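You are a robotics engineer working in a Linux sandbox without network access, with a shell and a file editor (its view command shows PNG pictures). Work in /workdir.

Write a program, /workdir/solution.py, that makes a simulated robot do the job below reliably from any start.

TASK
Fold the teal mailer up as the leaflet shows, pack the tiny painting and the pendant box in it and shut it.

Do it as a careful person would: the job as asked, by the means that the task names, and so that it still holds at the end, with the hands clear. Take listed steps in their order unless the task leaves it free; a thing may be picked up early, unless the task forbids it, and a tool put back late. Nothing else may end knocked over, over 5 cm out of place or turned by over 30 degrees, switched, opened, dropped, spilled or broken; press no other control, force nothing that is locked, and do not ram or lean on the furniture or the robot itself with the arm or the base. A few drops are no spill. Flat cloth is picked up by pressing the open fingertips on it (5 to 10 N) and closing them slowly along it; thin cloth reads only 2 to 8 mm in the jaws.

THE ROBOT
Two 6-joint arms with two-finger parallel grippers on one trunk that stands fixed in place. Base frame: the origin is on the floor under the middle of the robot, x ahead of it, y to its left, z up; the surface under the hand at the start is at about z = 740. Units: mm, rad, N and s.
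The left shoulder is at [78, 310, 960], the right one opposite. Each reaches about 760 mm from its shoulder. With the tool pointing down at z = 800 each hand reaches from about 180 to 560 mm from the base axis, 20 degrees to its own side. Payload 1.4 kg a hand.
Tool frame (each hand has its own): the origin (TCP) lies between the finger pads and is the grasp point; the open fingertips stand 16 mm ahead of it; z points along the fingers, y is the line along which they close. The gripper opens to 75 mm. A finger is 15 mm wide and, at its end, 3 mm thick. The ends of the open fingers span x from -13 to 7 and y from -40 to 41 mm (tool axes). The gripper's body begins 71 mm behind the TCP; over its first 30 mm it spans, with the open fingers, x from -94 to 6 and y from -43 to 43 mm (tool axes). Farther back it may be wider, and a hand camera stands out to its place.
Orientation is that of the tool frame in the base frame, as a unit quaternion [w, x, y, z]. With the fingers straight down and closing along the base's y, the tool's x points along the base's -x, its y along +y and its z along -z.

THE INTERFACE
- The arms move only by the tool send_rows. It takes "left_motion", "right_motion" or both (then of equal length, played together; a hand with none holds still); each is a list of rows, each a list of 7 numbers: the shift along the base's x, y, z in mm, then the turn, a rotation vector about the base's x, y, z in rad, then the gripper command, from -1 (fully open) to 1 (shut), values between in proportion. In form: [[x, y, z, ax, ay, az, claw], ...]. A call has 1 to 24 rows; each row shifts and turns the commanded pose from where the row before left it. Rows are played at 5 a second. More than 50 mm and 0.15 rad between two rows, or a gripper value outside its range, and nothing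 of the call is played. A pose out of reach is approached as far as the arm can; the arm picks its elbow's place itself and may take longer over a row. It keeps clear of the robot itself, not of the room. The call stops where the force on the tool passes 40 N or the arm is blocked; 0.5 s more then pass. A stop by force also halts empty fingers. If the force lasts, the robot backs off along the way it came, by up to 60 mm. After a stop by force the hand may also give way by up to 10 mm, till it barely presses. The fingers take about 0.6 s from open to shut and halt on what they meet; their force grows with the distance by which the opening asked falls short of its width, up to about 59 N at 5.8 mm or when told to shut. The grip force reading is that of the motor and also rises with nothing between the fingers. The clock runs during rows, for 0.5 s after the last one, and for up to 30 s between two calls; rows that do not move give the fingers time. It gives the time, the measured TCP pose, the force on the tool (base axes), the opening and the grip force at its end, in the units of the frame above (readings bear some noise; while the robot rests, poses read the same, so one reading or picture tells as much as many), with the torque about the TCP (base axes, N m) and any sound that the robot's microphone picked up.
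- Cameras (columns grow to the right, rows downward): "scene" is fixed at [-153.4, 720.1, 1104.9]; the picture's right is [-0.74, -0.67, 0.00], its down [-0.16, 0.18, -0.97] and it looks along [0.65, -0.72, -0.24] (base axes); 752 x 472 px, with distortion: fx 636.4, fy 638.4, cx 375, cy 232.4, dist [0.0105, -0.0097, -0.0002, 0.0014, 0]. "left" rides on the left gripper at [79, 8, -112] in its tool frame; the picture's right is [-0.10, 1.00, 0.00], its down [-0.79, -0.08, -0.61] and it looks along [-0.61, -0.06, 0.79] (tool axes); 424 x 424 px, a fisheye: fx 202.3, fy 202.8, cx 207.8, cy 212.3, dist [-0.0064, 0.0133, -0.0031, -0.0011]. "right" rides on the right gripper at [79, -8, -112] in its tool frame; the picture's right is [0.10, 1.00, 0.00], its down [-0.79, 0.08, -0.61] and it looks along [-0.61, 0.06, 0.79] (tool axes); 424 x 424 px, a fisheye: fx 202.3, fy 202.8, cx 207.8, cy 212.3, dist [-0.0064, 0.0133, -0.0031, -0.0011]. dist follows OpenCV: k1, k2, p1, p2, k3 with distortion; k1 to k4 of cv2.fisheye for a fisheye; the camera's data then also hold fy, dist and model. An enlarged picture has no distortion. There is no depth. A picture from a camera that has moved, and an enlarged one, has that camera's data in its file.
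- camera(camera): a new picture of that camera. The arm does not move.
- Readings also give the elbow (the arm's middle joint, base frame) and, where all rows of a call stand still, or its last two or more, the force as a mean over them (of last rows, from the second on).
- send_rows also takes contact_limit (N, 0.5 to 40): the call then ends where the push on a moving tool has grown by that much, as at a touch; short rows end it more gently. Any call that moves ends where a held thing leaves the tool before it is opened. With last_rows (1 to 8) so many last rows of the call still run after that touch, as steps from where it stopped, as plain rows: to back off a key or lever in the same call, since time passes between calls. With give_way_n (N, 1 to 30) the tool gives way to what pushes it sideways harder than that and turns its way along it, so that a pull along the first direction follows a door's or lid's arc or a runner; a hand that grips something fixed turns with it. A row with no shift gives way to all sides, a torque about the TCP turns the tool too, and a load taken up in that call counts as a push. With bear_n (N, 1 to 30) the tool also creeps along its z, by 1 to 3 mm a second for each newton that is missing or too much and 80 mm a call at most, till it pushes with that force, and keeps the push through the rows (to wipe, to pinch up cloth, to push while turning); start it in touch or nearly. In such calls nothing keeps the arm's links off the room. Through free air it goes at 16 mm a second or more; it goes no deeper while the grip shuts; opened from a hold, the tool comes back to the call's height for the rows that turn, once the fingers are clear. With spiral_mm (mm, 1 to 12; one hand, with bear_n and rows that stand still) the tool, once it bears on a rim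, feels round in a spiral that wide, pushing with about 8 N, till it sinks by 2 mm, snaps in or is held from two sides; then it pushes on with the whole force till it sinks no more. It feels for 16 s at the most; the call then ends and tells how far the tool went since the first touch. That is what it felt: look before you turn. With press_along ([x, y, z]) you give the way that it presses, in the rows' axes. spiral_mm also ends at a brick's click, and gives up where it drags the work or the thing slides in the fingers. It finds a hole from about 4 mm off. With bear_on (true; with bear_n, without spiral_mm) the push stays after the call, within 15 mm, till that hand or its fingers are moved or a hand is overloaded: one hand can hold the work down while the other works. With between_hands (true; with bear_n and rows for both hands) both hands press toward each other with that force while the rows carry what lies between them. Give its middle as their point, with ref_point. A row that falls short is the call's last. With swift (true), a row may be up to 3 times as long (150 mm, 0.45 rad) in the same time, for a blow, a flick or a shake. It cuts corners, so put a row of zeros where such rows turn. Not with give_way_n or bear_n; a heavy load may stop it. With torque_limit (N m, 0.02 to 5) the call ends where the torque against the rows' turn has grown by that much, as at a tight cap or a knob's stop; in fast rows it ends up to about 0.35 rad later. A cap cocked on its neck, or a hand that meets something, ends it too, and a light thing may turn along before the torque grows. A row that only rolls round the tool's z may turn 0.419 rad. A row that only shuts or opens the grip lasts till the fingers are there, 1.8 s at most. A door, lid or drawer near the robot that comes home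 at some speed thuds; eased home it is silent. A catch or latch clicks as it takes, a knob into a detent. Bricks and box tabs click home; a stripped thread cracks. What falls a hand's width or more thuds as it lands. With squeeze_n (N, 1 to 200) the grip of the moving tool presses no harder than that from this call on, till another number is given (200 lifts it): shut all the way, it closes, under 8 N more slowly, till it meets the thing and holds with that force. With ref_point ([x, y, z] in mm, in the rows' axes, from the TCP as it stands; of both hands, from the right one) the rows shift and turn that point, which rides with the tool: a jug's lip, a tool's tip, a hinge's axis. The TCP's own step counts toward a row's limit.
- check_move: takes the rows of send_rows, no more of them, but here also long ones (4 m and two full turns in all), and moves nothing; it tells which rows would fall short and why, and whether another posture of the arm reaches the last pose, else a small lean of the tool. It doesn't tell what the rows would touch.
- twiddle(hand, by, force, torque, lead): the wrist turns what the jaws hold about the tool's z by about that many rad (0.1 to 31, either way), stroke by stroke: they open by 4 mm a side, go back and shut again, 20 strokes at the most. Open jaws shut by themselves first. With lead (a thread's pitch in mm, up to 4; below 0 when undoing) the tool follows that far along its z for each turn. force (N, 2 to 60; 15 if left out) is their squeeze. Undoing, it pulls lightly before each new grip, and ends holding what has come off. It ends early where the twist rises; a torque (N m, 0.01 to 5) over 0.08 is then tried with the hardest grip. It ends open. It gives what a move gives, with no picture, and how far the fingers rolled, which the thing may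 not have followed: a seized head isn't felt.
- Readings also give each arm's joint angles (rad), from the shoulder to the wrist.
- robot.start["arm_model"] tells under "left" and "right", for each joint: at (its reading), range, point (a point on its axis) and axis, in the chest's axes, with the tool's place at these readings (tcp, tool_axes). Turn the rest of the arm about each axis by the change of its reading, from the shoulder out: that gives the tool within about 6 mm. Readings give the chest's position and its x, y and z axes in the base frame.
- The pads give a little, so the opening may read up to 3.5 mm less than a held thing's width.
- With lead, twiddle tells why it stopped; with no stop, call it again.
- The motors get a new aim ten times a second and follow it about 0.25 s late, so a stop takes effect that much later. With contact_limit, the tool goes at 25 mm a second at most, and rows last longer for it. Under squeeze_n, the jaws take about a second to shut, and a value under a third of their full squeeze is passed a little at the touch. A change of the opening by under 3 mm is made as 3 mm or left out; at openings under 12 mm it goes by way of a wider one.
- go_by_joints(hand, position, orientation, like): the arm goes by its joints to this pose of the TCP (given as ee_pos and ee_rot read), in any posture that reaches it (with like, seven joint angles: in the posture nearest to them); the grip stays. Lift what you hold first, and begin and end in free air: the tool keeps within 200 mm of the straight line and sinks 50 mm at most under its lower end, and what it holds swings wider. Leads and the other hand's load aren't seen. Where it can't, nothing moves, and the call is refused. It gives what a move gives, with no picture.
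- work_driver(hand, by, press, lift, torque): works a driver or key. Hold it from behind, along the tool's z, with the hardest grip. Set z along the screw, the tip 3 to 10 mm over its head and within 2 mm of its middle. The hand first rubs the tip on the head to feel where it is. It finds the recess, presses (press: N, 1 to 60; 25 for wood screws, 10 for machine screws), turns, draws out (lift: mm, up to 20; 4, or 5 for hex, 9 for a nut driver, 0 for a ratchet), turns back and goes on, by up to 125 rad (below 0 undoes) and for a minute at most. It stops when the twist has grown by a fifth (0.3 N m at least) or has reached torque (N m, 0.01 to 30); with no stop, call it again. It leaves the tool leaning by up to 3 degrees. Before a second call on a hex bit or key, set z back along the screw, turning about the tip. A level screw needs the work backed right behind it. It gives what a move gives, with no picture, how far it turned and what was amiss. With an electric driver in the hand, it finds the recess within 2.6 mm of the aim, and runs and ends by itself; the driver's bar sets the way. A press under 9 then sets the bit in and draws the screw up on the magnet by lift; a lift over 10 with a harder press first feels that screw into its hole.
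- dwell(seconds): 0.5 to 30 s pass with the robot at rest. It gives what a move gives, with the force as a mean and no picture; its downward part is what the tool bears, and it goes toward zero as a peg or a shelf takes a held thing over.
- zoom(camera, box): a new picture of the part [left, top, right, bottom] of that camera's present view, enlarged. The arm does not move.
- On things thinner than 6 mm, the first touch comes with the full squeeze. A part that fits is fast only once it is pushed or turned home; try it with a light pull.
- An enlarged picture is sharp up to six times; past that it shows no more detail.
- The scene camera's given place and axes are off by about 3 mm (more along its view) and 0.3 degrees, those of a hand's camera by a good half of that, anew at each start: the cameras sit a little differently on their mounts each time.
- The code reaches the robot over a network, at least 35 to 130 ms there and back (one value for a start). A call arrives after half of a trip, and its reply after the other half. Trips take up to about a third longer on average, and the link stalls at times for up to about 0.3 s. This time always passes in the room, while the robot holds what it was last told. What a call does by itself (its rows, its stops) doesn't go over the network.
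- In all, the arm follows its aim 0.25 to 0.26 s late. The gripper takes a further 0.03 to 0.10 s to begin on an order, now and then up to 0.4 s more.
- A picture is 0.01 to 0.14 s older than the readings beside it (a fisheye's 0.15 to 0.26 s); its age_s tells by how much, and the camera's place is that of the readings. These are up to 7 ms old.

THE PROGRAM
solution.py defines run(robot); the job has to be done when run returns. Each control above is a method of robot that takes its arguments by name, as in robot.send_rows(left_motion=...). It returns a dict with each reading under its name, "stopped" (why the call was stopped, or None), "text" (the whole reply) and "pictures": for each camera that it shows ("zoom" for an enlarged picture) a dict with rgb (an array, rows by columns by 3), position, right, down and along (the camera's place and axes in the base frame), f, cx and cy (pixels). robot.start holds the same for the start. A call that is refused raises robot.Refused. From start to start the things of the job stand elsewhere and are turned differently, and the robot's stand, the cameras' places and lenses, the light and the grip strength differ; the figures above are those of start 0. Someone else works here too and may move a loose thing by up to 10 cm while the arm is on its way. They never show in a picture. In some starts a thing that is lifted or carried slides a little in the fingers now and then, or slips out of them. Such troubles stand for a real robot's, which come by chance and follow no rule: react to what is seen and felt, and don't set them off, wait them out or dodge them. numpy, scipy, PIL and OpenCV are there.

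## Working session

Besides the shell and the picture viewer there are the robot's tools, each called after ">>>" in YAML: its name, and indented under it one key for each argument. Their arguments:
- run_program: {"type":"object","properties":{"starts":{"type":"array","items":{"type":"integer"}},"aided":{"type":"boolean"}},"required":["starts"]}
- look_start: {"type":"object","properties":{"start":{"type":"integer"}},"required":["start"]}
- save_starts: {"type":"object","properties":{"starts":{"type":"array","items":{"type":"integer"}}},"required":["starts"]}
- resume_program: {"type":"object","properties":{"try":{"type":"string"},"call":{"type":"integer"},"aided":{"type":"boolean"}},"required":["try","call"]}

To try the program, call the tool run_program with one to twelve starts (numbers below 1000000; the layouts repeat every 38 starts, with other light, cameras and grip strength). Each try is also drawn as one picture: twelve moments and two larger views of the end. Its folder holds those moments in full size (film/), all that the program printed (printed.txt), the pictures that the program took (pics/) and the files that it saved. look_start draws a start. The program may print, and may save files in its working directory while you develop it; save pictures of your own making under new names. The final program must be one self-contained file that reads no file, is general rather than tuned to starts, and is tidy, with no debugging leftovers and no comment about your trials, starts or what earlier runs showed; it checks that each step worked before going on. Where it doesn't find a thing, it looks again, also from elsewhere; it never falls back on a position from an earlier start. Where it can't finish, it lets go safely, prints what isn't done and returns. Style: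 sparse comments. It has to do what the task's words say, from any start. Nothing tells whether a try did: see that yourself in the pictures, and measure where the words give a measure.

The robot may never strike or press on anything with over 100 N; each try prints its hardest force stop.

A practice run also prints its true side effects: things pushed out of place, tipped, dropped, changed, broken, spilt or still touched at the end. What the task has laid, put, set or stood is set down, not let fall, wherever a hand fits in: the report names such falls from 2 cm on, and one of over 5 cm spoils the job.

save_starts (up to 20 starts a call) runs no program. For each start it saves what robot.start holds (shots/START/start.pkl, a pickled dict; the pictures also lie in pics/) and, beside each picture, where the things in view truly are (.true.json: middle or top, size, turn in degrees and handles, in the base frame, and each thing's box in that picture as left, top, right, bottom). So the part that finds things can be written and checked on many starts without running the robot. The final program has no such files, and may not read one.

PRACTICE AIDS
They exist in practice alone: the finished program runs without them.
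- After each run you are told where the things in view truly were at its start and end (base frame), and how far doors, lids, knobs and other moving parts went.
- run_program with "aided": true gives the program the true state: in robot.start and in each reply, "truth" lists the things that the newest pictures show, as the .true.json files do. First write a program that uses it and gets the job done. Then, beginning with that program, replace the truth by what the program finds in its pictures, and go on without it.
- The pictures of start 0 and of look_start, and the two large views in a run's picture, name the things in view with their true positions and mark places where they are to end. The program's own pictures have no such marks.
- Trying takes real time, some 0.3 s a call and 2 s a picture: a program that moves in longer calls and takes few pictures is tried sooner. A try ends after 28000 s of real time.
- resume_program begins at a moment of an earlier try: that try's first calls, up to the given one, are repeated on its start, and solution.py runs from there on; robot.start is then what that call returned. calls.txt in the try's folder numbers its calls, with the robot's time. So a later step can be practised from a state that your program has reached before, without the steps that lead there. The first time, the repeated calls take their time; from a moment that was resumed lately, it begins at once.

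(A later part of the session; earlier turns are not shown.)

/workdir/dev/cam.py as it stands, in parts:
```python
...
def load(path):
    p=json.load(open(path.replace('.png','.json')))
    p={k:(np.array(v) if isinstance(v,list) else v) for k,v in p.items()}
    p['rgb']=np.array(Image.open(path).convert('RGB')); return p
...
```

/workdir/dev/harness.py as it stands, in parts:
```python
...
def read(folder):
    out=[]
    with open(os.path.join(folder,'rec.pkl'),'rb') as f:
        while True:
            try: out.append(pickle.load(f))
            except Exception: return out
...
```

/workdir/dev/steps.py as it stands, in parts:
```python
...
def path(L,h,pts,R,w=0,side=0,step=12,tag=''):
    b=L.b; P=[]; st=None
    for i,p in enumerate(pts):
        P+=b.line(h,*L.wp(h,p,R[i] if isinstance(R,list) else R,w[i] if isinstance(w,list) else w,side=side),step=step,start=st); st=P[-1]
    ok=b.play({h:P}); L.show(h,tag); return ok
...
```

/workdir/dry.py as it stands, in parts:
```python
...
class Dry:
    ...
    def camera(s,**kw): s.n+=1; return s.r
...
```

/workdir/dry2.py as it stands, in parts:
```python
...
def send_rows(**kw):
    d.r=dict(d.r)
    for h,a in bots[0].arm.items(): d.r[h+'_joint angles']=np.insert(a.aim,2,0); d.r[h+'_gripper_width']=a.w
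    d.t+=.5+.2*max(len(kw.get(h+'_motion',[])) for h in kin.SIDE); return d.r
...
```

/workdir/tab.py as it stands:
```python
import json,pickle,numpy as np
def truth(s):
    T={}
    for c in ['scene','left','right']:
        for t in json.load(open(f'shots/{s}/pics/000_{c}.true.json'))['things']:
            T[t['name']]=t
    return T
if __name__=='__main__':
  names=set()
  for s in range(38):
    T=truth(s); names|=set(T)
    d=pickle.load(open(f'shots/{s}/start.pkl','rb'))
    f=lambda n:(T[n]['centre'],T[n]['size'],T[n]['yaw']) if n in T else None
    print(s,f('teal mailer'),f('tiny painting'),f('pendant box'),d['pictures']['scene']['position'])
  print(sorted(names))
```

View /tmp/m3.png

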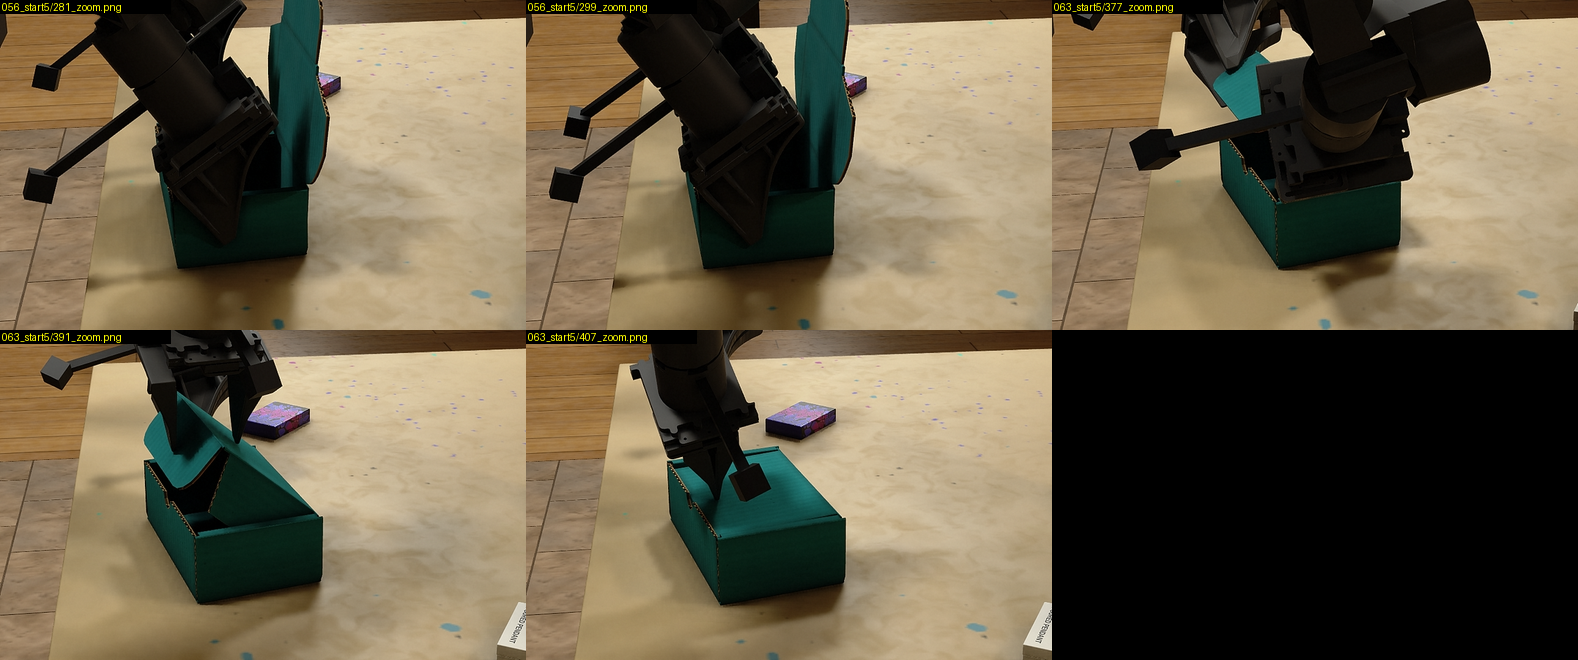

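```bash
cd /workdir; cat runs/*/log.txt | grep -E "STOP|TEXT" | sed -E 's/^[0-9]+ //; s/[0-9]+(\.[0-9]+)?/N/g' | sort | uniq -c | sort -rn | head -30 | cut -c1-260
python3 - <<'E'
import sys; sys.path.insert(0,'dev')
import harness
R=harness.read('runs/063_start5')
seen=set()
for n,(nm,kw,r) in enumerate(R):
    k=(nm,bool(r.get('stopped')),'heard' in r.get('text',''))
    if k not in seen:
        seen.add(k); print(n,k,[x for x in r.keys()]); 
        if k[1] or k[2]: print(r['stopped'],'|',r['text'][:500], '...', r['text'][-200:], r.get('heard'))
E
```

```text
     19 TEXT heard: click, click
     18 TEXT the right forearm leant on something, up to N N
     17 TEXT stops so far: N
      8 TEXT stopped in row N (left hand): the held thing left the tool; the commanded pose is now the measured one
      8 STOP stopped in row N (left hand): the held thing left the tool; the commanded pose is now the measured one
      5 STOP stopped in row N (right hand): the held thing left the tool; the commanded pose is now the measured one
      2 TEXT the left forearm leant on something, up to N N
      2 TEXT right hand out of reach, approached as far as the arm can: row N (row N: the arm would meet the other arm; short by N mm and N rad)
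      2 TEXT left hand out of reach, approached as far as the arm can: row N (row N: the arm would meet the other arm; short by N mm and N rad)
      1 TEXT stopped in row N (left hand): the arm was blocked (arm near the other arm); the commanded pose is now the measured one
      1 TEXT right hand out of reach, approached as far as the arm can: row N (row N: the arm would meet the robot's body; short by N mm and N rad)
      1 STOP stopped in row N (right hand): the arm was blocked; the commanded pose is now the measured one
      1 STOP stopped in row N (left hand): the arm was blocked (hand on the other arm); the commanded pose is now the measured one
      1 STOP stopped in row N (left hand): the arm was blocked (arm near the other arm); the commanded pose is now the measured one
0 ('start', False, False) ['stopped', 'text', 'time', 'left_ee_pos', 'left_ee_rot', 'left_wrist_force', 'left_moment', 'left_gripper_width', 'left_grasp_force', 'left_joint angles', 'left_elbow', 'right_ee_pos', 'right_ee_rot', 'right_wrist_force', 'right_moment', 'right_gripper_width', 'right_grasp_force', 'right_joint angles', 'right_elbow', 'chest position', 'chest axes', 'truth', 'pictures', 'arm_model']
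1 ('send_rows', False, False) ['stopped', 'text', 'time', 'left_ee_pos', 'left_ee_rot', 'left_wrist_force', 'left_moment', 'left_gripper_width', 'left_grasp_force', 'left_joint angles', 'left_elbow', 'right_ee_pos', 'right_ee_rot', 'right_wrist_force', 'right_moment', 'right_gripper_width', 'right_grasp_force', 'right_joint angles', 'right_elbow', "left joints allow a turn about the tool's z of", "right joints allow a turn about the tool's z of", 'chest position', 'chest axes', 'truth', 'pictures']
8 ('camera', False, False) ['stopped', 'text', 'taken', 'truth', 'pictures']
26 ('zoom', False, False) ['stopped', 'text', '2.26 times; it has an f, cx and cy of its own', 'truth', 'pictures']
45 ('dwell', False, False) ['stopped', 'text', 'time', 'left_ee_pos', 'left_ee_rot', 'left_wrist_force', 'left_mean force', 'left_moment', 'left_gripper_width', 'left_grasp_force', 'left_joint angles', 'left_elbow', 'right_ee_pos', 'right_ee_rot', 'right_wrist_force', 'right_mean force', 'right_moment', 'right_gripper_width', 'right_grasp_force', 'right_joint angles', 'right_elbow', 'chest position', 'chest axes', 'truth', 'pictures']
180 ('send_rows', False, True) ['stopped', 'text', 'time', 'left_ee_pos', 'left_ee_rot', 'left_wrist_force', 'left_moment', 'left_gripper_width', 'left_grasp_force', 'left_joint angles', 'left_elbow', 'right_ee_pos', 'right_ee_rot', 'right_wrist_force', 'right_moment', 'right_gripper_width', 'right_grasp_force', 'right_joint angles', 'right_elbow', "right joints allow a turn about the tool's z of", 'chest position', 'chest axes', 'heard', 'truth', 'pictures']
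None | time: 327.2
left_ee_pos: [397.0, 96.0, 801.5]
left_ee_rot: [0.367, 0.592, 0.613, -0.372]
left_wrist_force: [0.4, 1.0, 8.6]
left_moment: [-0.01, 0.03, -0.01]
left_gripper_width: 35.5
left_grasp_force: 0.0
left_joint angles: [0.222, 0.562, 0.0, 2.162, -0.007, 0.52, -1.068]
left_elbow: [216.9, 265.0, 1183.0]
right_ee_pos: [390.1, -73.8, 818.6]
right_ee_rot: [0.199, 0.009, 0.98, 0.014]
right_wrist_force: [-2.7, 0.0, 9.6]
right_moment: [0.04, -0.24, 0.04]
right_gripper_width: 0.0
right_grasp_force: 1 ... , 1195.0]
right joints allow a turn about the tool's z of: [1.396, -2.793]
chest position: [-0.4, 0.2, 959.9]
chest axes: [[1.0, 0.0, 0.0003], [0.0, 1.0, 0.0], [-0.0003, 0.0, 1.0]]
heard: click, click click, click
236 ('send_rows', True, False) ['stopped', 'text', 'time', 'left_ee_pos', 'left_ee_rot', 'left_wrist_force', 'left_moment', 'left_gripper_width', 'left_grasp_force', 'left_joint angles', 'left_elbow', 'right_ee_pos', 'right_ee_rot', 'right_wrist_force', 'right_moment', 'right_gripper_width', 'right_grasp_force', 'right_joint angles', 'right_elbow', "left joints allow a turn about the tool's z of", 'chest position', 'chest axes', 'stopped in row 1 (left hand)', 'truth', 'pictures']
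stopped in row 1 (left hand): the held thing left the tool; the commanded pose is now the measured one | time: 399.8
left_ee_pos: [393.4, 71.2, 763.3]
left_ee_rot: [0.309, -0.053, 0.95, 0.016]
left_wrist_force: [-0.2, 0.5, 0.5]
left_moment: [-0.06, -0.03, 0.03]
left_gripper_width: 29.9
left_grasp_force: 1.6
left_joint angles: [0.714, 0.572, 0.0, 2.103, 0.007, 2.016, 0.721]
left_elbow: [183.0, 193.1, 1182.0]
right_ee_pos: [402.8, -79.8, 775.0]
right_ee_rot: [0.286, -0.028, 0.958, 0.015]
right_wrist_force: [-0.3, -1.5, 1.8]
right_moment: [0.35, -0.03, 0.04]
right_gripper_width: 9.0
right_grasp_force: ... sition: [-0.3, 0.2, 959.9]
chest axes: [[1.0, 0.0, 0.0001], [0.0, 1.0, 0.0], [-0.0001, 0.0, 1.0]]
stopped in row 1 (left hand): the held thing left the tool; the commanded pose is now the measured one None
```

```bash
cd /workdir; python3 - <<'E'
import tab,pickle,numpy as np
np.set_printoptions(precision=0,suppress=True,linewidth=200)
for s in range(38):
    T=tab.truth(s); d=pickle.load(open(f'shots/{s}/start.pkl','rb'))
    f=lambda n:'%4d %4d %4d'%(*T[n]['centre'][:2],T[n]['yaw']) if n in T else '   ?    ?    ?'
    print('%2d'%s,'M',f('teal mailer'),'| P',f('tiny painting'),'| B',f('pendant box'),'| L',np.array(d['left_ee_pos']),'R',np.array(d['right_ee_pos']),[ (n[:7],t['centre'],t['size'],t['yaw']) for n,t in T.items() if 'leaf' in n or 'card' in n])
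print(sorted(T))
E
```

```text
 0 M  428  -40 -107 | P  702   85 -174 | B  518 -297  158 | L [353. 487. 952.] R [ 294. -558.  953.] []
 1 M  438   67 -141 | P  340  260 -179 | B  445 -257  166 | L [341. 200. 951.] R [262. -73. 978.] []
 2 M  420    5  -67 | P  626  262   44 | B  632 -289 -134 | L [266. 464. 968.] R [ 262. -463. 1010.] []
 3 M  418 -116  -83 | P  629  156   89 | B  468 -449  163 | L [ 297.  405. 1001.] R [ 323. -296. 1009.] []
 4 M  418  -22  141 | P  344  207   21 | B  411 -436 -134 | L [266.  50. 953.] R [ 292. -157.  991.] []
 5 M  424  -20  -95 | P  520  312 -130 | B  666 -204 -121 | L [260. 467. 982.] R [ 265. -458.  991.] []
 6 M  363  -11   51 | P  465  251 -107 | B  300 -279  -21 | L [ 302.  144. 1017.] R [ 306. -129.  951.] []
 7 M  406 -103  -49 | P  404  324  -96 | B  404 -322  126 | L [318.  92. 952.] R [ 297. -148. 1007.] []
 8 M  407  -99   28 | P  565  105  172 | B  519 -380   65 | L [369. 453. 952.] R [ 218. -509. 1017.] []
 9 M  428  -56 -134 | P  279  111 -140 | B  420 -343  180 | L [319.  87. 952.] R [ 227. -500. 1017.] []
10 M  381 -182  -61 | P  317  139  180 | B  462 -487   97 | L [268. -29. 954.] R [ 173. -530.  994.] []
11 M  440 -125  -41 | P  500  202 -118 | B  374 -328  -73 | L [294. 414. 949.] R [ 335. -208.  951.] []
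12 M  459 -115  -79 | P  585  183  168 | B  661 -369  -34 | L [363. 466. 951.] R [ 275. -575.  952.] []
13 M  362 -147   35 | P  460  272 -127 | B  520 -365  177 | L [296. 408. 949.] R [ 261. -584.  953.] []
14 M  494   26 -179 | P  358  342  168 | B  413 -342  -75 | L [311. 116. 950.] R [ 310. -121.  951.] []
15 M  501  -78  137 | P  358  242  -61 | B  554 -369   69 | L [262.  76. 986.] R [ 236. -493.  969.] []
16 M  449  -36 -144 | P  431  232  -17 | B  391 -285  169 | L [342. 504. 952.] R [ 250. -104. 1011.] []
17 M  474   10  104 | P  431  354 -124 | B  442 -279  -39 | L [351. 177. 951.] R [ 271. -455.  975.] []
18 M  389   40   30 | P  535  243  178 | B  477 -192  113 | L [250. 478. 973.] R [ 273. -444.  974.] []
19 M  461   52 -104 | P  654  208   37 | B  522 -429 -135 | L [332. 519. 953.] R [ 256. -467.  997.] []
20 M  387   27  -67 | P  432  270 -173 | B  278 -373  -75 | L [352. 178. 951.] R [ 308. -122.  952.] []
21 M  432   40   24 | P  463  359  -15 | B  443 -210  -52 | L [ 302.  142. 1016.] R [ 282. -437.  948.] []
22 M  448 -176 -104 | P  596   81   45 | B  490 -508   41 | L [307. 379. 948.] R [ 187. -524.  978.] []
23 M  391  -23  -72 | P  458  227   13 | B  651 -365  -50 | L [276. 444. 983.] R [ 359. -160.  950.] []
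24 M  290 -112  -58 | P  222  292  -32 | B  319 -427   65 | L [272.  25. 978.] R [ 299. -257.  992.] []
25 M  401 -151 -108 | P  426  115  -22 | B  525 -406   76 | L [303. 388. 986.] R [ 199. -522.  971.] []
26 M  323   46  163 | P  373  245   68 | B  440 -325   72 | L [310. 119. 952.] R [ 315. -103.  952.] []
27 M  550   79   47 | P  580  404  -61 | B  597 -239  179 | L [ 240.  495. 1010.] R [ 282. -431.  997.] []
28 M  279 -185  -59 | P  272  170  117 | B  352 -479  -45 | L [316. 347. 948.] R [ 299. -441.  978.] []
29 M  464 -112  -43 | P  485  227  114 | B  326 -437  -50 | L [369. 453. 953.] R [ 278. -184. 1005.] []
30 M  329  -67  -97 | P  477  116  -10 | B  334 -352  144 | L [369. 454. 951.] R [ 323. -227. 1006.] []
31 M  479  -97   20 | P  520  233 -143 | B  556 -308    3 | L [323.  79. 951.] R [ 292. -563.  953.] []
32 M  384    7   67 | P  325  269  104 | B  545 -235   37 | L [348. 189. 952.] R [ 269. -460. 1016.] []
33 M  449   62 -178 | P  385  452   -5 | B  509 -282   80 | L [292. 162. 994.] R [ 285. -430.  976.] []
34 M  401   75  -55 | P  531  350  144 | B  407 -345  -87 | L [ 245.  485. 1015.] R [ 253. -100. 1010.] []
35 M  433  -98  -98 | P  570  281 -144 | B  600 -347  155 | L [284. 432. 978.] R [ 290. -560.  953.] []
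36 M  367  -26 -112 | P  445  297  -33 | B  361 -290   80 | L [335. 516. 953.] R [ 307. -125.  951.] []
37 M  443  -59  130 | P  454  265  173 | B  532 -321 -149 | L [262.  78. 982.] R [ 305. -132.  951.] []
['pendant box', 'teal mailer', 'teal mailer back wall', 'teal mailer inside', 'teal mailer left back ear', 'teal mailer left lid wing', 'teal mailer left outer wall', 'teal mailer lid', 'teal mailer right back ear', 'teal mailer right front ear', 'teal mailer right inner wall', 'teal mailer right lid wing', 'teal mailer right outer wall', 'teal mailer right wall top', 'teal mailer tuck flap', 'tiny painting']
```

```bash
mkdir -p /workdir/parts && cd /workdir && cat > parts/10_base.py <<'E'
"""Fold the teal mailer, pack the painting and the pendant box in it, and shut it.

Units are mm, N, s and degrees; joint angles are in rad.
"""
from collections import namedtuple

import cv2
import numpy as np
from scipy import ndimage
from scipy.optimize import least_squares
from scipy.spatial.transform import Rotation

TABLE = 740.0
X, Y, Z = np.eye(3)
NONE = np.zeros(3)


class Trouble(Exception):
    """A step did not come out as planned."""


# ---------------------------------------------------------------- geometry

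def vec(*values):
    return np.array(values, float)


def norm(v):
    return float(np.linalg.norm(v))


def unit(v):
    return v / norm(v)


def sin(degrees):
    return np.sin(np.radians(degrees))


def cos(degrees):
    return np.cos(np.radians(degrees))


def wrap(degrees, period=360):
    return (degrees + period / 2) % period - period / 2


def heading(degrees):
    return vec(cos(degrees), sin(degrees), 0)


def bearing(v):
    return np.degrees(np.arctan2(v[1], v[0]))


def matrix(rotation_vector):
    return cv2.Rodrigues(np.asarray(rotation_vector, float))[0]


def rotvec(R):
    return Rotation.from_matrix(R).as_rotvec()


def turn(axis, degrees):
    return matrix(np.radians(degrees) * axis)


def ramp(start, end, step):
    """Even steps from start to end, both included."""
    return np.linspace(start, end, int(np.ceil(abs(end - start) / step)) + 1)


# ---------------------------------------------------------------- arms
# The hand's place is the point midway between its fingertips. Its "horn" is the bulge of
# the gripper along the tool's -x; the camera sits on the opposite side.

JOINT_RANGE = np.array([[-2.583, 3.019], [-1.536, 2.059], [0.035, 3.054],
                        [-1.536, 1.536], [0.035, 3.107], [-2.059, 2.059]])
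JOINT_STIFFNESS = vec(80, 80, 80, 10, 10, 10) * 1000
JOINT_SAG = np.radians([0, -0.1, -0.3, 0, 0, 0])
BACKLASH = np.radians([0.23, 0, 0, 0, 0, 0])
UPPER_ARM, FOREARM = 264.0, np.hypot(245, 60)
WRIST_TO_TIP = vec(44, 0, 182.3)
TIP_AHEAD = 16.0
FULL_WIDTH = 75.0
DOWN = np.diag([-1.0, 1, -1])
TOOL_BALLS = np.array([[0, 0, -8, 10], [-15, 0, -45, 32], [-20, 35, -100, 32], [-20, -35, -100, 32],
                       [-68, 35, -100, 32], [-68, -35, -100, 32], [-44, 0, -145, 40], [79, 0, -128, 22]])

Pose = namedtuple('Pose', 'p R width force', defaults=(0.0, NONE))


def tool(horn, azimuth=0, lean=0):
    """Fingers down with the horn toward `horn`, then the wrist leant toward `azimuth`."""
    return turn(heading(azimuth + 90), lean) @ turn(Z, horn) @ DOWN


def tool_along(fingers, horn):
    z, x = unit(fingers), -unit(horn)
    return np.stack([x, np.cross(z, x), z], 1)


def arm_base(side):
    return vec(60, 300 * side, 960)


def links(side, q):
    """Shoulder, elbow, forearm's end, wrist, fingertips and the tool's orientation."""
    R = matrix(-side * q[0] * Z)
    shoulder = arm_base(side) + 20 * R[:, 0]
    R = R @ matrix(q[1] * Y)
    elbow = shoulder + UPPER_ARM * R[:, 2]
    R = R @ matrix((q[2] - np.pi / 2) * Y)
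    end = elbow + R @ vec(245, 0, 60)
    R = R @ matrix((q[3] - np.pi / 2) * Y)
    wrist = end - 74 * R[:, 2]
    R = R @ matrix(side * (q[4] - np.pi / 2) * X) @ matrix(side * q[5] * Z) @ DOWN
    return shoulder, elbow, end, wrist, wrist + R @ WRIST_TO_TIP, R


def forward(side, q):
    return links(side, q)[-2:]


def inverse(side, p, R):
    """Joint angles for a pose and their least margin to a limit, negative if out of reach."""
    wrist = p - R @ WRIST_TO_TIP - arm_base(side)
    swing = np.arctan2(wrist[1], wrist[0])
    M = matrix(-swing * Z) @ R @ DOWN
    roll, pitch = -np.arcsin(np.clip(M[1, 2], -1, 1)), np.arctan2(M[0, 2], M[2, 2])
    N = (matrix(pitch * Y) @ matrix(roll * X)).T @ M
    out = np.hypot(wrist[0], wrist[1]) - 20 + 74 * np.sin(pitch)
    up = wrist[2] + 74 * np.cos(pitch)
    span = np.hypot(out, up)
    bend = np.arccos(np.clip((span ** 2 - UPPER_ARM ** 2 - FOREARM ** 2) / (2 * UPPER_ARM * FOREARM), -1, 1))
    q2 = np.arctan2(out, up) - np.arctan2(FOREARM * np.sin(bend), UPPER_ARM + FOREARM * np.cos(bend))
    q3 = bend + np.arctan2(60, 245)
    q = vec(-side * swing, q2, q3, pitch + np.pi - q2 - q3, np.pi / 2 + side * roll,
            side * np.arctan2(N[1, 0], N[0, 0]))
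    return q, min(np.min(q - JOINT_RANGE[:, 0]), np.min(JOINT_RANGE[:, 1] - q), (UPPER_ARM + FOREARM - span) / 100)


def jacobian(side, q):
    p = forward(side, q)[0]
    return np.stack([(forward(side, q + d)[0] - p) / 1e-5 for d in 1e-5 * np.eye(6)], 1)


def body(side, q):
    """Centres and radii of balls that cover the hand and forearm."""
    _, elbow, end, wrist, p, R = links(side, q)
    arm = [wrist, end, (2 * end + elbow) / 3, (end + 2 * elbow) / 3, elbow]
    return np.vstack([p + TOOL_BALLS[:, :3] @ R.T, arm]), np.r_[TOOL_BALLS[:, 3], [42] * 5]


def clearance(side, q):
    """The gap between the arm and the table or the robot's own platform."""
    centres, radii = body(side, q)
    to_platform = np.linalg.norm(centres - np.clip(centres, (-85, -440, 815), (158, 440, 860)), axis=1)
    return np.min(np.minimum(centres[:, 2] - TABLE, to_platform) - radii)


def read_joints(reading, name):
    return np.delete(np.array(reading[name + '_joint angles'], float), 2)


def read_pose(reading, name):
    R = Rotation.from_quat(np.roll(reading[name + '_ee_rot'], -1)).as_matrix()
    return np.array(reading[name + '_ee_pos']) + TIP_AHEAD * R[:, 2], R


def blend(a, b, t):
    R = matrix(t * rotvec(b.R @ a.R.T)) @ a.R
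    return Pose(a.p + t * (b.p - a.p), R, a.width + t * (b.width - a.width), a.force + t * (b.force - a.force))


class Arm:
    """Turns true hand poses into commands that allow for joint offsets, friction and softness."""

    def __init__(self, name, reading):
        self.name, self.side = name, 1 if name == 'left' else -1
        self.offset = np.zeros(6)
        self.way = np.zeros(6)
        self.read(reading)
        self.aim, self.command = self.q, self.q
        self.width, self.force = self.opening, NONE
        self.sent = read_pose(reading, name)

    def read(self, reading):
        self.q = read_joints(reading, self.name)
        self.opening = reading[self.name + '_gripper_width']

    def link_angles(self):
        return self.q - BACKLASH * self.way

    def pose(self):
        return Pose(*forward(self.side, self.link_angles() + self.offset), self.opening)

    def goal(self):
        return Pose(*forward(self.side, self.aim + self.offset), self.width, self.force)

    def reach(self, pose):
        return inverse(self.side, pose.p, pose.R)[1]

    def friction(self):
        wrist = links(self.side, self.aim)[3] - arm_base(self.side)
        shoulder = np.clip(1.05 + (np.hypot(*wrist[:2]) - 285) * 0.0031, 0.7, 1.8)
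        return np.radians([0.45, shoulder, 0.85, 0.6, 0.75, 0.68]) + BACKLASH

    def steer(self, pose):
        """Take a pose as the next aim and give the joint command that leads there."""
        aim = inverse(self.side, pose.p, pose.R)[0] - self.offset
        self.way = np.clip(self.way + (aim - self.aim) / np.radians(0.12), -1, 1)
        self.aim, self.width, self.force = aim, pose.width, pose.force
        command = aim + JOINT_SAG + self.way * self.friction()
        if pose.force.any():
            command += pose.force @ jacobian(self.side, aim) / JOINT_STIFFNESS
        self.command = np.clip(command, JOINT_RANGE[:, 0] + 0.005, JOINT_RANGE[:, 1] - 0.005)
        return self.command, pose.width

    def row(self, command, width):
        (p0, R0), (p, R) = self.sent, forward(self.side, command)
        self.sent = p, R
        shift = p - p0 - TIP_AHEAD * (R[:, 2] - R0[:, 2])
        return np.r_[shift, rotvec(R @ R0.T), np.clip(1 - 2 * width / FULL_WIDTH, -1, 1)]


class Body:
    """Both arms, moved together."""

    def __init__(self, robot):
        self.robot = robot
        self.left, self.right = self.arms = [Arm(name, robot.start) for name in ('left', 'right')]
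        self.clicks = 0

    def note(self, reply):
        for arm in self.arms:
            arm.read(reply)
        self.clicks += str(reply.get('heard', '')).count('click')

    def wait(self, seconds):
        self.note(self.robot.dwell(seconds=seconds))

    def send(self, commands, **options):
        """Play joint commands. Gives the number of the one at which the call was stopped, if it was."""
        rows, source = {arm: [] for arm in commands}, []
        for i, step in enumerate(zip(*commands.values())):
            step = [arm.row(*command) for arm, command in zip(commands, step)]
            parts = 1 + int(max(max(norm(row[:3]) / 49, norm(row[3:6]) / 0.148) for row in step))
            source += [i] * parts
            for arm, row in zip(commands, step):
                rows[arm] += [[*(row[:6] / parts).tolist(), float(row[6])]] * parts
        for first in range(0, len(source), 24):
            motions = {arm.name + '_motion': rows[arm][first:first + 24] for arm in rows}
            reply = self.robot.send_rows(**motions, **options)
            self.note(reply)
            if reply['stopped']:
                for arm in self.arms:
                    arm.sent = forward(arm.side, arm.q)
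                if 'left the tool' not in reply['stopped']:
                    for arm in self.arms:
                        arm.aim, arm.command, arm.way, arm.force = arm.q, arm.q, np.zeros(6), NONE
                    raise Trouble(reply['stopped'].split(';')[0])
                return source[min(first + int(reply['stopped'].split()[3]) - 1, len(source) - 1)]
        return None

    def play(self, paths, **options):
        """Play one pose a row for each arm."""
        for arm, path in paths.items():
            if min(arm.reach(pose) for pose in path) < 0:
                raise Trouble(f'the {arm.name} hand cannot reach')
        count = max(len(path) for path in paths.values())
        commands = {arm: [arm.steer(pose) for pose in path + path[-1:] * (count - len(path))]
                    for arm, path in paths.items()}
        for _ in range(4):
            stop = self.send(commands, **options)
            if stop is None:
                return
            # A stop for a slipping grip drops the commands of both arms: take them up again.
            commands = {arm: commands[arm][stop:] if arm in commands else [(arm.command, arm.width)] * (count - stop)
                        for arm in self.arms}
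            count -= stop
        raise Trouble('the grip keeps slipping')

    def move(self, keys, step=25, rows=1, **options):
        """Straight moves through each arm's poses, with at least `rows` rows to each."""
        paths = {arm: [arm.goal()] for arm in keys}
        for i in range(max(len(poses) for poses in keys.values())):
            legs = {arm: (paths[arm][-1], poses[min(i, len(poses) - 1)]) for arm, poses in keys.items()}
            length = max(max(norm(b.p - a.p) / step, norm(rotvec(b.R @ a.R.T)) / 0.1) for a, b in legs.values())
            count = max(rows, int(np.ceil(length)))
            for arm, (a, b) in legs.items():
                paths[arm] += [blend(a, b, (k + 1) / count) for k in range(count)]
        self.play({arm: path[1:] for arm, path in paths.items()}, **options)

    def swing(self, goals, step=35, **options):
        """Free moves by the joints, arched where the hand would otherwise sag below its ends."""
        paths = {}
        for arm, goal in goals.items():
            if arm.reach(goal) < 0:
                raise Trouble(f'the {arm.name} hand cannot reach')
            q0, q1 = arm.aim + arm.offset, inverse(arm.side, goal.p, goal.R)[0]
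            poses = [forward(arm.side, q0 + t * (q1 - q0)) for t in np.linspace(0, 1, 9)]
            length = max(max(norm(b[0] - a[0]) / step, norm(rotvec(b[1] @ a[1].T)) / 0.13)
                         for a, b in zip(poses, poses[1:]))
            times = np.linspace(0, 1, 3 + int(8 * length))[1:]
            wanted = min(clearance(arm.side, q0), clearance(arm.side, q1), 50) - 5
            for arch in np.arange(0, 0.5, 0.04):
                path = [q0 + t * (q1 - q0) - 4 * t * (1 - t) * arch * vec(0, 1, 0, 0, 0, 0) for t in times]
                if min(clearance(arm.side, q) for q in path) > wanted:
                    break
            paths[arm] = [Pose(*forward(arm.side, q), goal.width) for q in path]
        self.play(paths, **options)
E
cat > parts/20_mailer.py <<'E'


# ---------------------------------------------------------------- the mailer
# Its frame lies under the middle of its base: x toward a side wall (sign +1 or -1), y toward the lid.

CARD = 3.0
Panel = namedtuple('Panel', 'parent hinge outward outline')


def arc(x, y, radius, start, end):
    return [(x + radius * cos(a), y + radius * sin(a)) for a in np.linspace(start, end, 6)]


def symmetric(half):
    return half + [(-x, y) for x, y in half[::-1] if x]


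def make_panels():
    panels = {
        'base': Panel(None, NONE, NONE, symmetric([(88.3, -54), (88.3, 54)])),
        'front': Panel('base', -54 * Y, -Y, symmetric(arc(0, -113, 10.5, 90, 0) + [(85.5, -113), (85.5, -54)])),
        'back': Panel('base', 54 * Y, Y, symmetric([(85.5, 54), (85.5, 113)])),
        'lid': Panel('back', 113 * Y, Y, symmetric([(77.5, 113), (77.5, 217.5)])),
        'tuck': Panel('lid', 217.5 * Y, Y, symmetric([(72.5, 217.5)] + arc(50.5, 248.3, 22, 0, 90)))}
    ear = [(85, 57.3), (131.7, 57.3), (134.7, 60.5), (134.7, 95.2), (110, 109.3), (85, 111)]
    tabs = [(211, -48), (211, -41), (214, -38), (214, -19), (211, -16),
            (211, 16), (214, 19), (214, 38), (211, 41), (211, 48)]
    wing = [(77, 114.5), (86, 117.8), (96.7, 124.3), (108.3, 135), (118.3, 147.7), (126, 160.7),
            (126, 193.3), (77, 210.7)]
    for s in (1, -1):
        for name, parent, hinge, outline in [
                ('front ear', 'front', 85, [(x, -y) for x, y in ear]),
                ('back ear', 'back', 85, ear),
                ('outer', 'base', 88.3, [(88.3, -55), (147.3, -55), (147.3, 55), (88.3, 55)]),
                ('top', ('outer', s), 147.3, [(147.3, -51.5), (154, -51.5), (154, 51.5), (147.3, 51.5)]),
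                ('inner', ('top', s), 154, [(154, -51.5)] + tabs + [(154, 51.5)]),
                ('wing', 'lid', 77, wing)]:
            panels[name, s] = Panel(parent, s * hinge * X, s * X, [(s * x, y) for x, y in outline])
    return panels


PANELS = make_panels()


class Mailer:
    """The mailer's place and the angles of its creases, by name."""

    def __init__(self, values=()):
        self.values = dict.fromkeys(['x', 'y', 'yaw', *PANELS], 0.0)
        self.values.update(values)

    def __getitem__(self, name):
        return self.values[name]

    def but(self, changes):
        return Mailer({**self.values, **changes})

    @property
    def origin(self):
        return vec(self['x'], self['y'], TABLE)

    @property
    def axes(self):
        return turn(Z, self['yaw'])

    @property
    def middle(self):
        """The middle of the flat blank."""
        return self.origin + self.axes @ (65 * Y)

    def frames(self):
        """For each panel, the motion that takes it from the flat blank to the room."""
        frames = {'base': (self.axes, self.origin)}
        for name, panel in PANELS.items():
            if panel.parent:
                R0, t0 = frames[panel.parent]
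                R = turn(vec(panel.outward[1], -panel.outward[0], 0), self[name])
                hinge = panel.hinge + CARD / 2 * Z
                frames[name] = R0 @ R, R0 @ (hinge - R @ hinge) + t0
        return frames

    def spot(self, name, x, y):
        R, t = self.frames()[name]
        return R @ vec(x, y, CARD / 2) + t


def rim_points(outline, spacing):
    """Points round an outline, anticlockwise, and its outward normals there."""
    corners = np.array(outline, float)
    if cv2.contourArea(corners.astype(np.float32), True) < 0:
        corners = corners[::-1]
    points, normals = [], []
    for a, b in zip(corners, np.roll(corners, -1, 0)):
        count = int(norm(b - a) / spacing) + 1
        along = unit(b - a)
        points += [(*(a + (b - a) * k / count), 0) for k in range(count)]
        normals += [(along[1], -along[0], 0)] * count
    return np.array(points), np.array(normals)


RIMS = {name: rim_points(panel.outline, 4) for name, panel in PANELS.items()}
ROUGH_RIMS = {name: rim_points(panel.outline, 30) for name, panel in PANELS.items()}


def carried_by(hinge, name):
    return name is not None and (name == hinge or carried_by(hinge, PANELS[name].parent))
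E
cat > parts/30_vision.py <<'E'


# ---------------------------------------------------------------- pictures

def camera_pose(picture):
    u, _, vt = np.linalg.svd(np.stack([picture['right'], picture['down'], picture['along']], 1))
    return np.array(picture['position'], float), u @ vt


def nudged(p, R, change):
    """A pose shifted and turned (rad) in the room's axes."""
    return p + change[:3], matrix(change[3:]) @ R


class View:
    """A picture, sorted into teal card, table and neither, with its camera."""

    def __init__(self, picture, origin, axes):
        self.origin, self.axes = origin, axes
        self.focal = vec(picture['f'], picture.get('fy', picture['f']))
        self.centre = vec(picture['cx'], picture['cy'])
        self.fisheye = picture.get('model') == 'fisheye'
        self.distortion = picture.get('dist')
        self.rgb = cv2.GaussianBlur(np.asarray(picture['rgb'], np.float32), (0, 0), 0.7)
        red, green, blue = self.rgb.transpose(2, 0, 1)
        self.signal = np.maximum(np.minimum(green, 0.65 * green + 0.35 * blue) - 0.85 * red, 0)
        self.teal = np.clip((self.signal / (green + 10) - 0.2) / 0.12, 0, 1)
        warm = (np.minimum(red - blue, 2.5 * (green - blue)) / (red + 10) - 0.12) / 0.08
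        self.table = np.clip(warm, 0, 1) * np.clip((red - 45) / 45, 0, 1) * (red > 0.95 * green)
        self.evidence = cv2.resize(self.teal - self.table, None, fx=0.5, fy=0.5, interpolation=cv2.INTER_AREA)

    def project(self, points):
        x, y, z = np.moveaxis((points - self.origin) @ self.axes, -1, 0)
        if self.fisheye:
            r = np.hypot(x, y) + 1e-9
            angle = np.minimum(np.arctan2(r, z), 1.7)
            scale = angle * np.polyval([*self.distortion[::-1], 1], angle ** 2) / r
            return np.stack([x * scale, y * scale], -1) * self.focal + self.centre
        x, y = x / np.maximum(z, 1), y / np.maximum(z, 1)
        if self.distortion is not None:
            k1, k2, p1, p2, k3 = self.distortion
            r2 = np.minimum(x * x + y * y, 2)
            scale = np.polyval([k3, k2, k1, 1], r2)
            x, y = (x * scale + 2 * p1 * x * y + p2 * (r2 + 2 * x * x),
                    y * scale + 2 * p2 * x * y + p1 * (r2 + 2 * y * y))
        return np.stack([x, y], -1) * self.focal + self.centre

    def pixel_size(self, point):
        return norm(point - self.origin) / self.focal[0]


def sample(image, pixels):
    pixels = pixels.astype(np.float32)
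    return cv2.remap(image, pixels[..., 0], pixels[..., 1], cv2.INTER_LINEAR)


def fill(shape, polygons):
    mask = np.zeros(shape, np.uint8)
    for polygon in polygons:
        cv2.fillPoly(mask, [np.rint(np.clip(polygon, -2000, 2000) * 8).astype(np.int32)], 1, shift=3)
    return mask


def faces(view, frames, rims):
    """The rim of each panel's face that is turned to the camera."""
    found = []
    for name, (R, t) in frames.items():
        level = CARD if (view.origin - t) @ R[:, 2] > CARD / 2 else 0
        found.append(rims[name][0] @ R.T + (t + level * R[:, 2]))
    return np.concatenate(found), np.cumsum([len(points) for points in found])[:-1]


def silhouette(view, frames):
    points, cuts = faces(view, frames, ROUGH_RIMS)
    return fill(view.evidence.shape, np.split(view.project(points) / 2 - 0.25, cuts))


def agreement(views, mailer):
    """The teal area that this mailer would cover in the views, less the table that it would hide."""
    frames = mailer.frames()
    return sum(cv2.sumElems(view.evidence * silhouette(view, frames))[0] * view.weight for view in views)


def climb(views, mailer, steps, rounds=4):
    """Pattern search for the best agreement, with the steps halved after each round."""
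    best = agreement(views, mailer)
    for scale in 0.5 ** np.arange(rounds):
        for _ in range(8):
            before = best
            for name, step in steps.items():
                for change in (step * scale, -step * scale):
                    trial = mailer.but({name: mailer[name] + change})
                    score = agreement(views, trial)
                    if score > best:
                        mailer, best = trial, score
                        break
            if best == before:
                break
    return best, mailer


def teal_edges(view, pixels, normals, radius):
    """How far along each normal the teal ends, and where such an end was seen at all."""
    along = np.arange(-radius - 3, radius + 8.01, 0.5)
    line = pixels[:, None] + along[:, None] * normals[:, None]
    teal, signal, table = (sample(image, line) for image in (view.teal, view.signal, view.table))
    count = len(along) - 22

    def mean(values, *shifts):
        return sum(values[:, shift:shift + count] for shift in shifts) / len(shifts)

    inside, offsets = mean(signal, 0, 1, 2), along[6:6 + count]
    seen = ((mean(teal, 0, 1, 2) > 0.7) & (mean(teal, 11, 12, 13) < 0.3)
            & (np.maximum(mean(table, 12, 14), mean(table, 20, 22)) > 0.3))
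    score = seen * (mean(signal, 4) - mean(signal, 8)) / (inside + 3) * (1 - 0.4 * np.abs(offsets) / radius)
    best, each = score.argmax(1), np.arange(len(pixels))
    profile = signal[each[:, None], best[:, None] + np.arange(2, 11)] / (inside[each, best, None] + 1e-6)
    return offsets[best] - 2.25 + 0.5 * np.clip(profile, 0, 1.1).sum(1), score[each, best] > 0.2


def outline_errors(view, frames, radius):
    """Points on the mailer's silhouette, their panels, their pixels per mm of shift, and their errors."""
    points, cuts = faces(view, frames, RIMS)
    outward = np.concatenate([RIMS[name][1] @ R.T for name, (R, _) in frames.items()])
    tangent = np.concatenate([np.cross(Z, RIMS[name][1]) @ R.T for name, (R, _) in frames.items()])
    panel = np.searchsorted(cuts, np.arange(len(points)), 'right')
    pixels = view.project(points)
    mask = fill(view.teal.shape, np.split(pixels, cuts)).astype(np.float32)
    normals = (view.project(points + tangent) - pixels)[:, ::-1] * (1, -1)
    normals /= np.linalg.norm(normals, axis=1, keepdims=True) + 1e-9
    normals *= np.sign(np.sum((view.project(points + outward) - pixels) * normals, 1))[:, None]
    probe = sample(mask, pixels[:, None] + vec(-3, 2.5, 5)[:, None] * normals[:, None])
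    keep = (probe[:, 0] > 0.9) & (probe[:, 1:].sum(1) < 0.1)
    points, panel, pixels, normals = points[keep], panel[keep], pixels[keep], normals[keep]
    if not keep.any():
        return points, panel, points, np.zeros(0)
    errors, seen = teal_edges(view, pixels, normals, radius)
    gradient = np.stack([np.sum((view.project(points + d) - pixels) * normals, 1) for d in (X, Y, Z)], 1)
    return points[seen], panel[seen], gradient[seen], errors[seen]


def align(views, mailer, spread, camera_spread, radii=(12, 8, 5, 4, 3, 3)):
    """Fit the mailer's outline to the teal edges, letting the named values and the cameras give.

    Gives the mailer, the cameras' changes, the covariance of both, and the edge points that agree.
    """
    names, start = list(spread), mailer
    homes = [(view.origin, view.axes) for view in views]
    prior = 1 / np.r_[list(spread.values()), np.tile(np.repeat(camera_spread, 3), len(views))] ** 2
    change = np.zeros(len(prior))
    for radius in radii:
        frames = mailer.frames()
        H, g, agreeing = np.diag(prior), -prior * change, 0
        for i, view in enumerate(views):
            points, panel, gradient, errors = outline_errors(view, frames, radius)
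            J = np.zeros((len(points), len(prior)))
            for k, name in enumerate(names):
                if name in ('x', 'y'):
                    J[:, k] = gradient[:, 'xy'.index(name)]
                    continue
                name = 'base' if name == 'yaw' else name
                (R, t), hinge = frames[name], PANELS[name]
                axis = Z if name == 'base' else R @ np.cross(hinge.outward, Z)
                moved = np.array([carried_by(name, other) for other in frames])[panel]
                lever = points - R @ (hinge.hinge + CARD / 2 * Z) - t
                J[:, k] = moved * np.radians(np.cross(lever, gradient) @ axis)
            first = len(names) + 6 * i
            J[:, first:first + 6] = -np.hstack([gradient, np.cross(points - view.origin, gradient)])
            weights = 1 / (1 + (4 * errors / radius) ** 2) / 2.0 ** 2
            H += J.T @ (J * weights[:, None])
            g += J.T @ (weights * errors)
            agreeing += np.sum(np.abs(errors) < 1.2)
        change += np.linalg.solve(H, g)
        mailer = start.but({name: start[name] + d for name, d in zip(names, change)})
        shifts = change[len(names):].reshape(-1, 6)
        for view, home, shift in zip(views, homes, shifts):
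            view.origin, view.axes = nudged(*home, shift)
    for view, home in zip(views, homes):
        view.origin, view.axes = home
    return mailer, shifts, np.linalg.inv(H), agreeing
E
cat > build.py <<'E'
import glob
open('/workdir/src.py','w').write(''.join(open(f).read() for f in sorted(glob.glob('/workdir/parts/*.py'))))
E
python3 build.py; python3 - <<'E'
import sys; sys.path.insert(0,'dev')
import src as S, kin, numpy as np, time, pickle
rng=np.random.default_rng(0)
for h,s in(('left',1),('right',-1)):
    q=np.array([.3,.5,1.6,.7,1.2,.4]); p,R=kin.fk(h,q); p2,R2=S.forward(s,q); print(p+16*R[:,2]-p2,abs(R-R2).max(),S.inverse(s,p2,R2))
t=time.time(); [S.inverse(1,p2,R2) for _ in range(1000)]; print(time.time()-t)
t=time.time(); [S.Mailer().frames() for _ in range(1000)]; print(time.time()-t)
d=pickle.load(open('shots/0/start.pkl','rb')); 
for k,p in d['pictures'].items(): print(k,{a:b for a,b in p.items() if a!='rgb'})
E
```

```text
[0. 0. 0.] 0.0 (array([0.3, 0.5, 1.6, 0.7, 1.2, 0.4]), np.float64(0.836000000000001))
[0. 0. 0.] 0.0 (array([0.3, 0.5, 1.6, 0.7, 1.2, 0.4]), np.float64(0.836000000000001))
0.24219369888305664
0.6986501216888428
scene {'position': array([-153.4,  720.1, 1104.9]), 'right': array([-0.7432, -0.6691,  0.    ]), 'down': array([-0.1583,  0.1759, -0.9716]), 'along': array([ 0.6501, -0.7221, -0.2367]), 'f': 636.4, 'cx': 375.0, 'cy': 232.4, 'fy': 638.4, 'dist': array([ 0.0105, -0.0097, -0.0002,  0.0014,  0.    ]), 'model': 'radial', 'age_s': 0.025}
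right {'position': array([ 214.5, -562.9, 1064.4]), 'right': array([-0.0867,  0.9962, -0.0116]), 'down': array([0.786 , 0.0755, 0.6135]), 'along': array([ 0.612 ,  0.0441, -0.7896]), 'f': 202.3, 'cx': 207.8, 'cy': 212.3, 'fy': 202.8, 'dist': array([-0.0064,  0.0133, -0.0031, -0.0011]), 'model': 'fisheye', 'age_s': 0.19}
left {'position': array([ 273.5,  492.4, 1064. ]), 'right': array([0.0817, 0.9966, 0.0124]), 'down': array([ 0.7834, -0.0719,  0.6174]), 'along': array([ 0.6162, -0.0407, -0.7865]), 'f': 202.3, 'cx': 207.8, 'cy': 212.3, 'fy': 202.8, 'dist': array([-0.0064,  0.0133, -0.0031, -0.0011]), 'model': 'fisheye', 'age_s': 0.178}
```

```bash
cd /workdir; cat > /tmp/design.py <<'E'
import sys; sys.path.insert(0,'/workdir')
from src import *
import itertools
np.set_printoptions(precision=2,suppress=True,linewidth=150)
side=-1
Rc=np.array([[0.10,0.995,0],[-0.79,0.08,-0.61],[-0.61,0.06,0.79]]).T; u,_,vt=np.linalg.svd(Rc); Rc=u@vt; tc=vec(79,-8,-128)
def cam(q,x):
    p,R=forward(side,q+x[:6]); return p+R@(tc+x[6:9]),R@matrix(x[9:12])@Rc
def Jc(q):
    p,R=cam(q,np.zeros(12)); J=np.zeros((6,12))
    for i in range(12):
        d=np.zeros(12); d[i]=1e-4; p2,R2=cam(q,d); J[:,i]=np.r_[p2-p,rotvec(R2@R.T)]/1e-4
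    return J
P0=np.diag(1/np.r_[[np.radians(2)]*6,[1.7]*3,[np.radians(.17)]*3]**2)
work=[]
for p in [(410,-80,760),(410,-200,760),(400,0,800),(400,-90,900),(520,-400,750)]:
    for R in [tool(0),tool(90,-90,55),tool(0,180,35),tool(90,-105,55),tool(0,-130,55),tool(90,-90,35)]:
        q,m=inverse(side,vec(*p),R)
        if m>0: work.append(np.c_[jacobian(side,q),np.zeros((3,6))])
print(len(work))
C=[]
for az,lean,d,spin,sh in itertools.product((-175,-150,-125,-100),(5,25,45,60),(110,170,240),(-80,-40,0,40,80),(0,70,140)):
    R=tool(az+180+spin,az,lean); p=vec(400,-sh,TABLE)-d*R[:,2]
    ok=p[2]>TABLE+70
    for s in [(0,0),(-40,-60),(40,60),(-40,60),(40,-60)]:
        q,m=inverse(side,p+vec(*s,0),R); c,r=body(side,q)
        ok&=m>0.05 and clearance(side,q)>25 and (c[:,0]+r).max()<520+s[0] and (c[:,1]+r).max()<-15+s[1]
    if not ok: continue
    q=inverse(side,p,R)[0]; pc,Rcam=cam(q,np.zeros(12)); v=R.T@unit(vec(400,0,TABLE)-pc); 
    a=np.degrees(np.arctan2(-v[0],v[2])); b=np.degrees(np.arcsin(v[1]))
    if not(5<a<32 and abs(b)<22): continue
    D=norm(pc-vec(400,0,TABLE)); J=Jc(q)
    # camera error: turn about the blank's middle is the weak direction
    lev=pc-vec(400,0,TABLE); T=np.eye(6); T[:3,3:]=-np.cross(np.eye(3),lev).T*-1
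    A=np.zeros((6,3)); A[:3]=np.array([np.cross(e,lev) for e in np.eye(3)]).T; A[3:]=np.eye(3)
    Jq=J[:,:6]; S=np.diag([(.3+D*.001)**2]*3+[1e-6]*3)+A@A.T*np.radians(D*.0006)**2+Jq@Jq.T*np.radians(.08)**2
    C.append(((az,lean,d,spin,sh),J.T@np.linalg.solve(S,J),q))
print(len(C))
def err(H): S=np.linalg.inv(H); return np.sqrt(np.mean([np.trace(W@S@W.T) for W in work]))
H=P0.copy(); print(err(H)); pick=[]
for k in range(10):
    b=min(C,key=lambda c:err(H+c[1])); H=H+b[1]; pick.append(b); C=[c for c in C if c is not b]; print(b[0],err(H),np.degrees(b[2]))
E
python3 /tmp/design.py
```

```text
28
177
28.270927209048672
(-100, 25, 110, -80, 0) 3.363275764784863 [26.11 30.91 97.96 35.77 70.04 28.83]
(-125, 45, 170, 80, 0) 1.8613627900067542 [ 37.24 -10.77 157.29 -10.12  77.55 -92.76]
(-175, 45, 170, -40, 70) 1.4693691874850563 [ 57.06 -10.74 149.14  10.01 123.89  82.21]
(-100, 60, 170, -80, 0) 1.2305298005666612 [ -0.73  29.71 124.78   9.93  31.27   8.07]
(-125, 5, 110, -80, 70) 1.0709296535641986 [27.55 33.4  87.61 54.56 87.7  52.64]
(-100, 45, 110, 40, 0) 0.957563090985703 [ 24.    16.   132.86   1.93  54.11 -86.35]
(-100, 5, 110, -80, 70) 0.8916681892891599 [28.36 38.08 79.92 58.89 86.08 28.47]
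(-150, 45, 240, 80, 70) 0.8388357462119919 [ 61.96 -42.08 158.55  23.22 111.98 -56.2 ]
(-100, 60, 170, -80, 70) 0.7889155746952621 [-12.66  34.4  115.31  34.89  30.11 -15.32]
(-100, 60, 170, 0, 0) 0.7541015051490534 [  4.17  16.95 135.73   4.34  32.89 -63.21]
```

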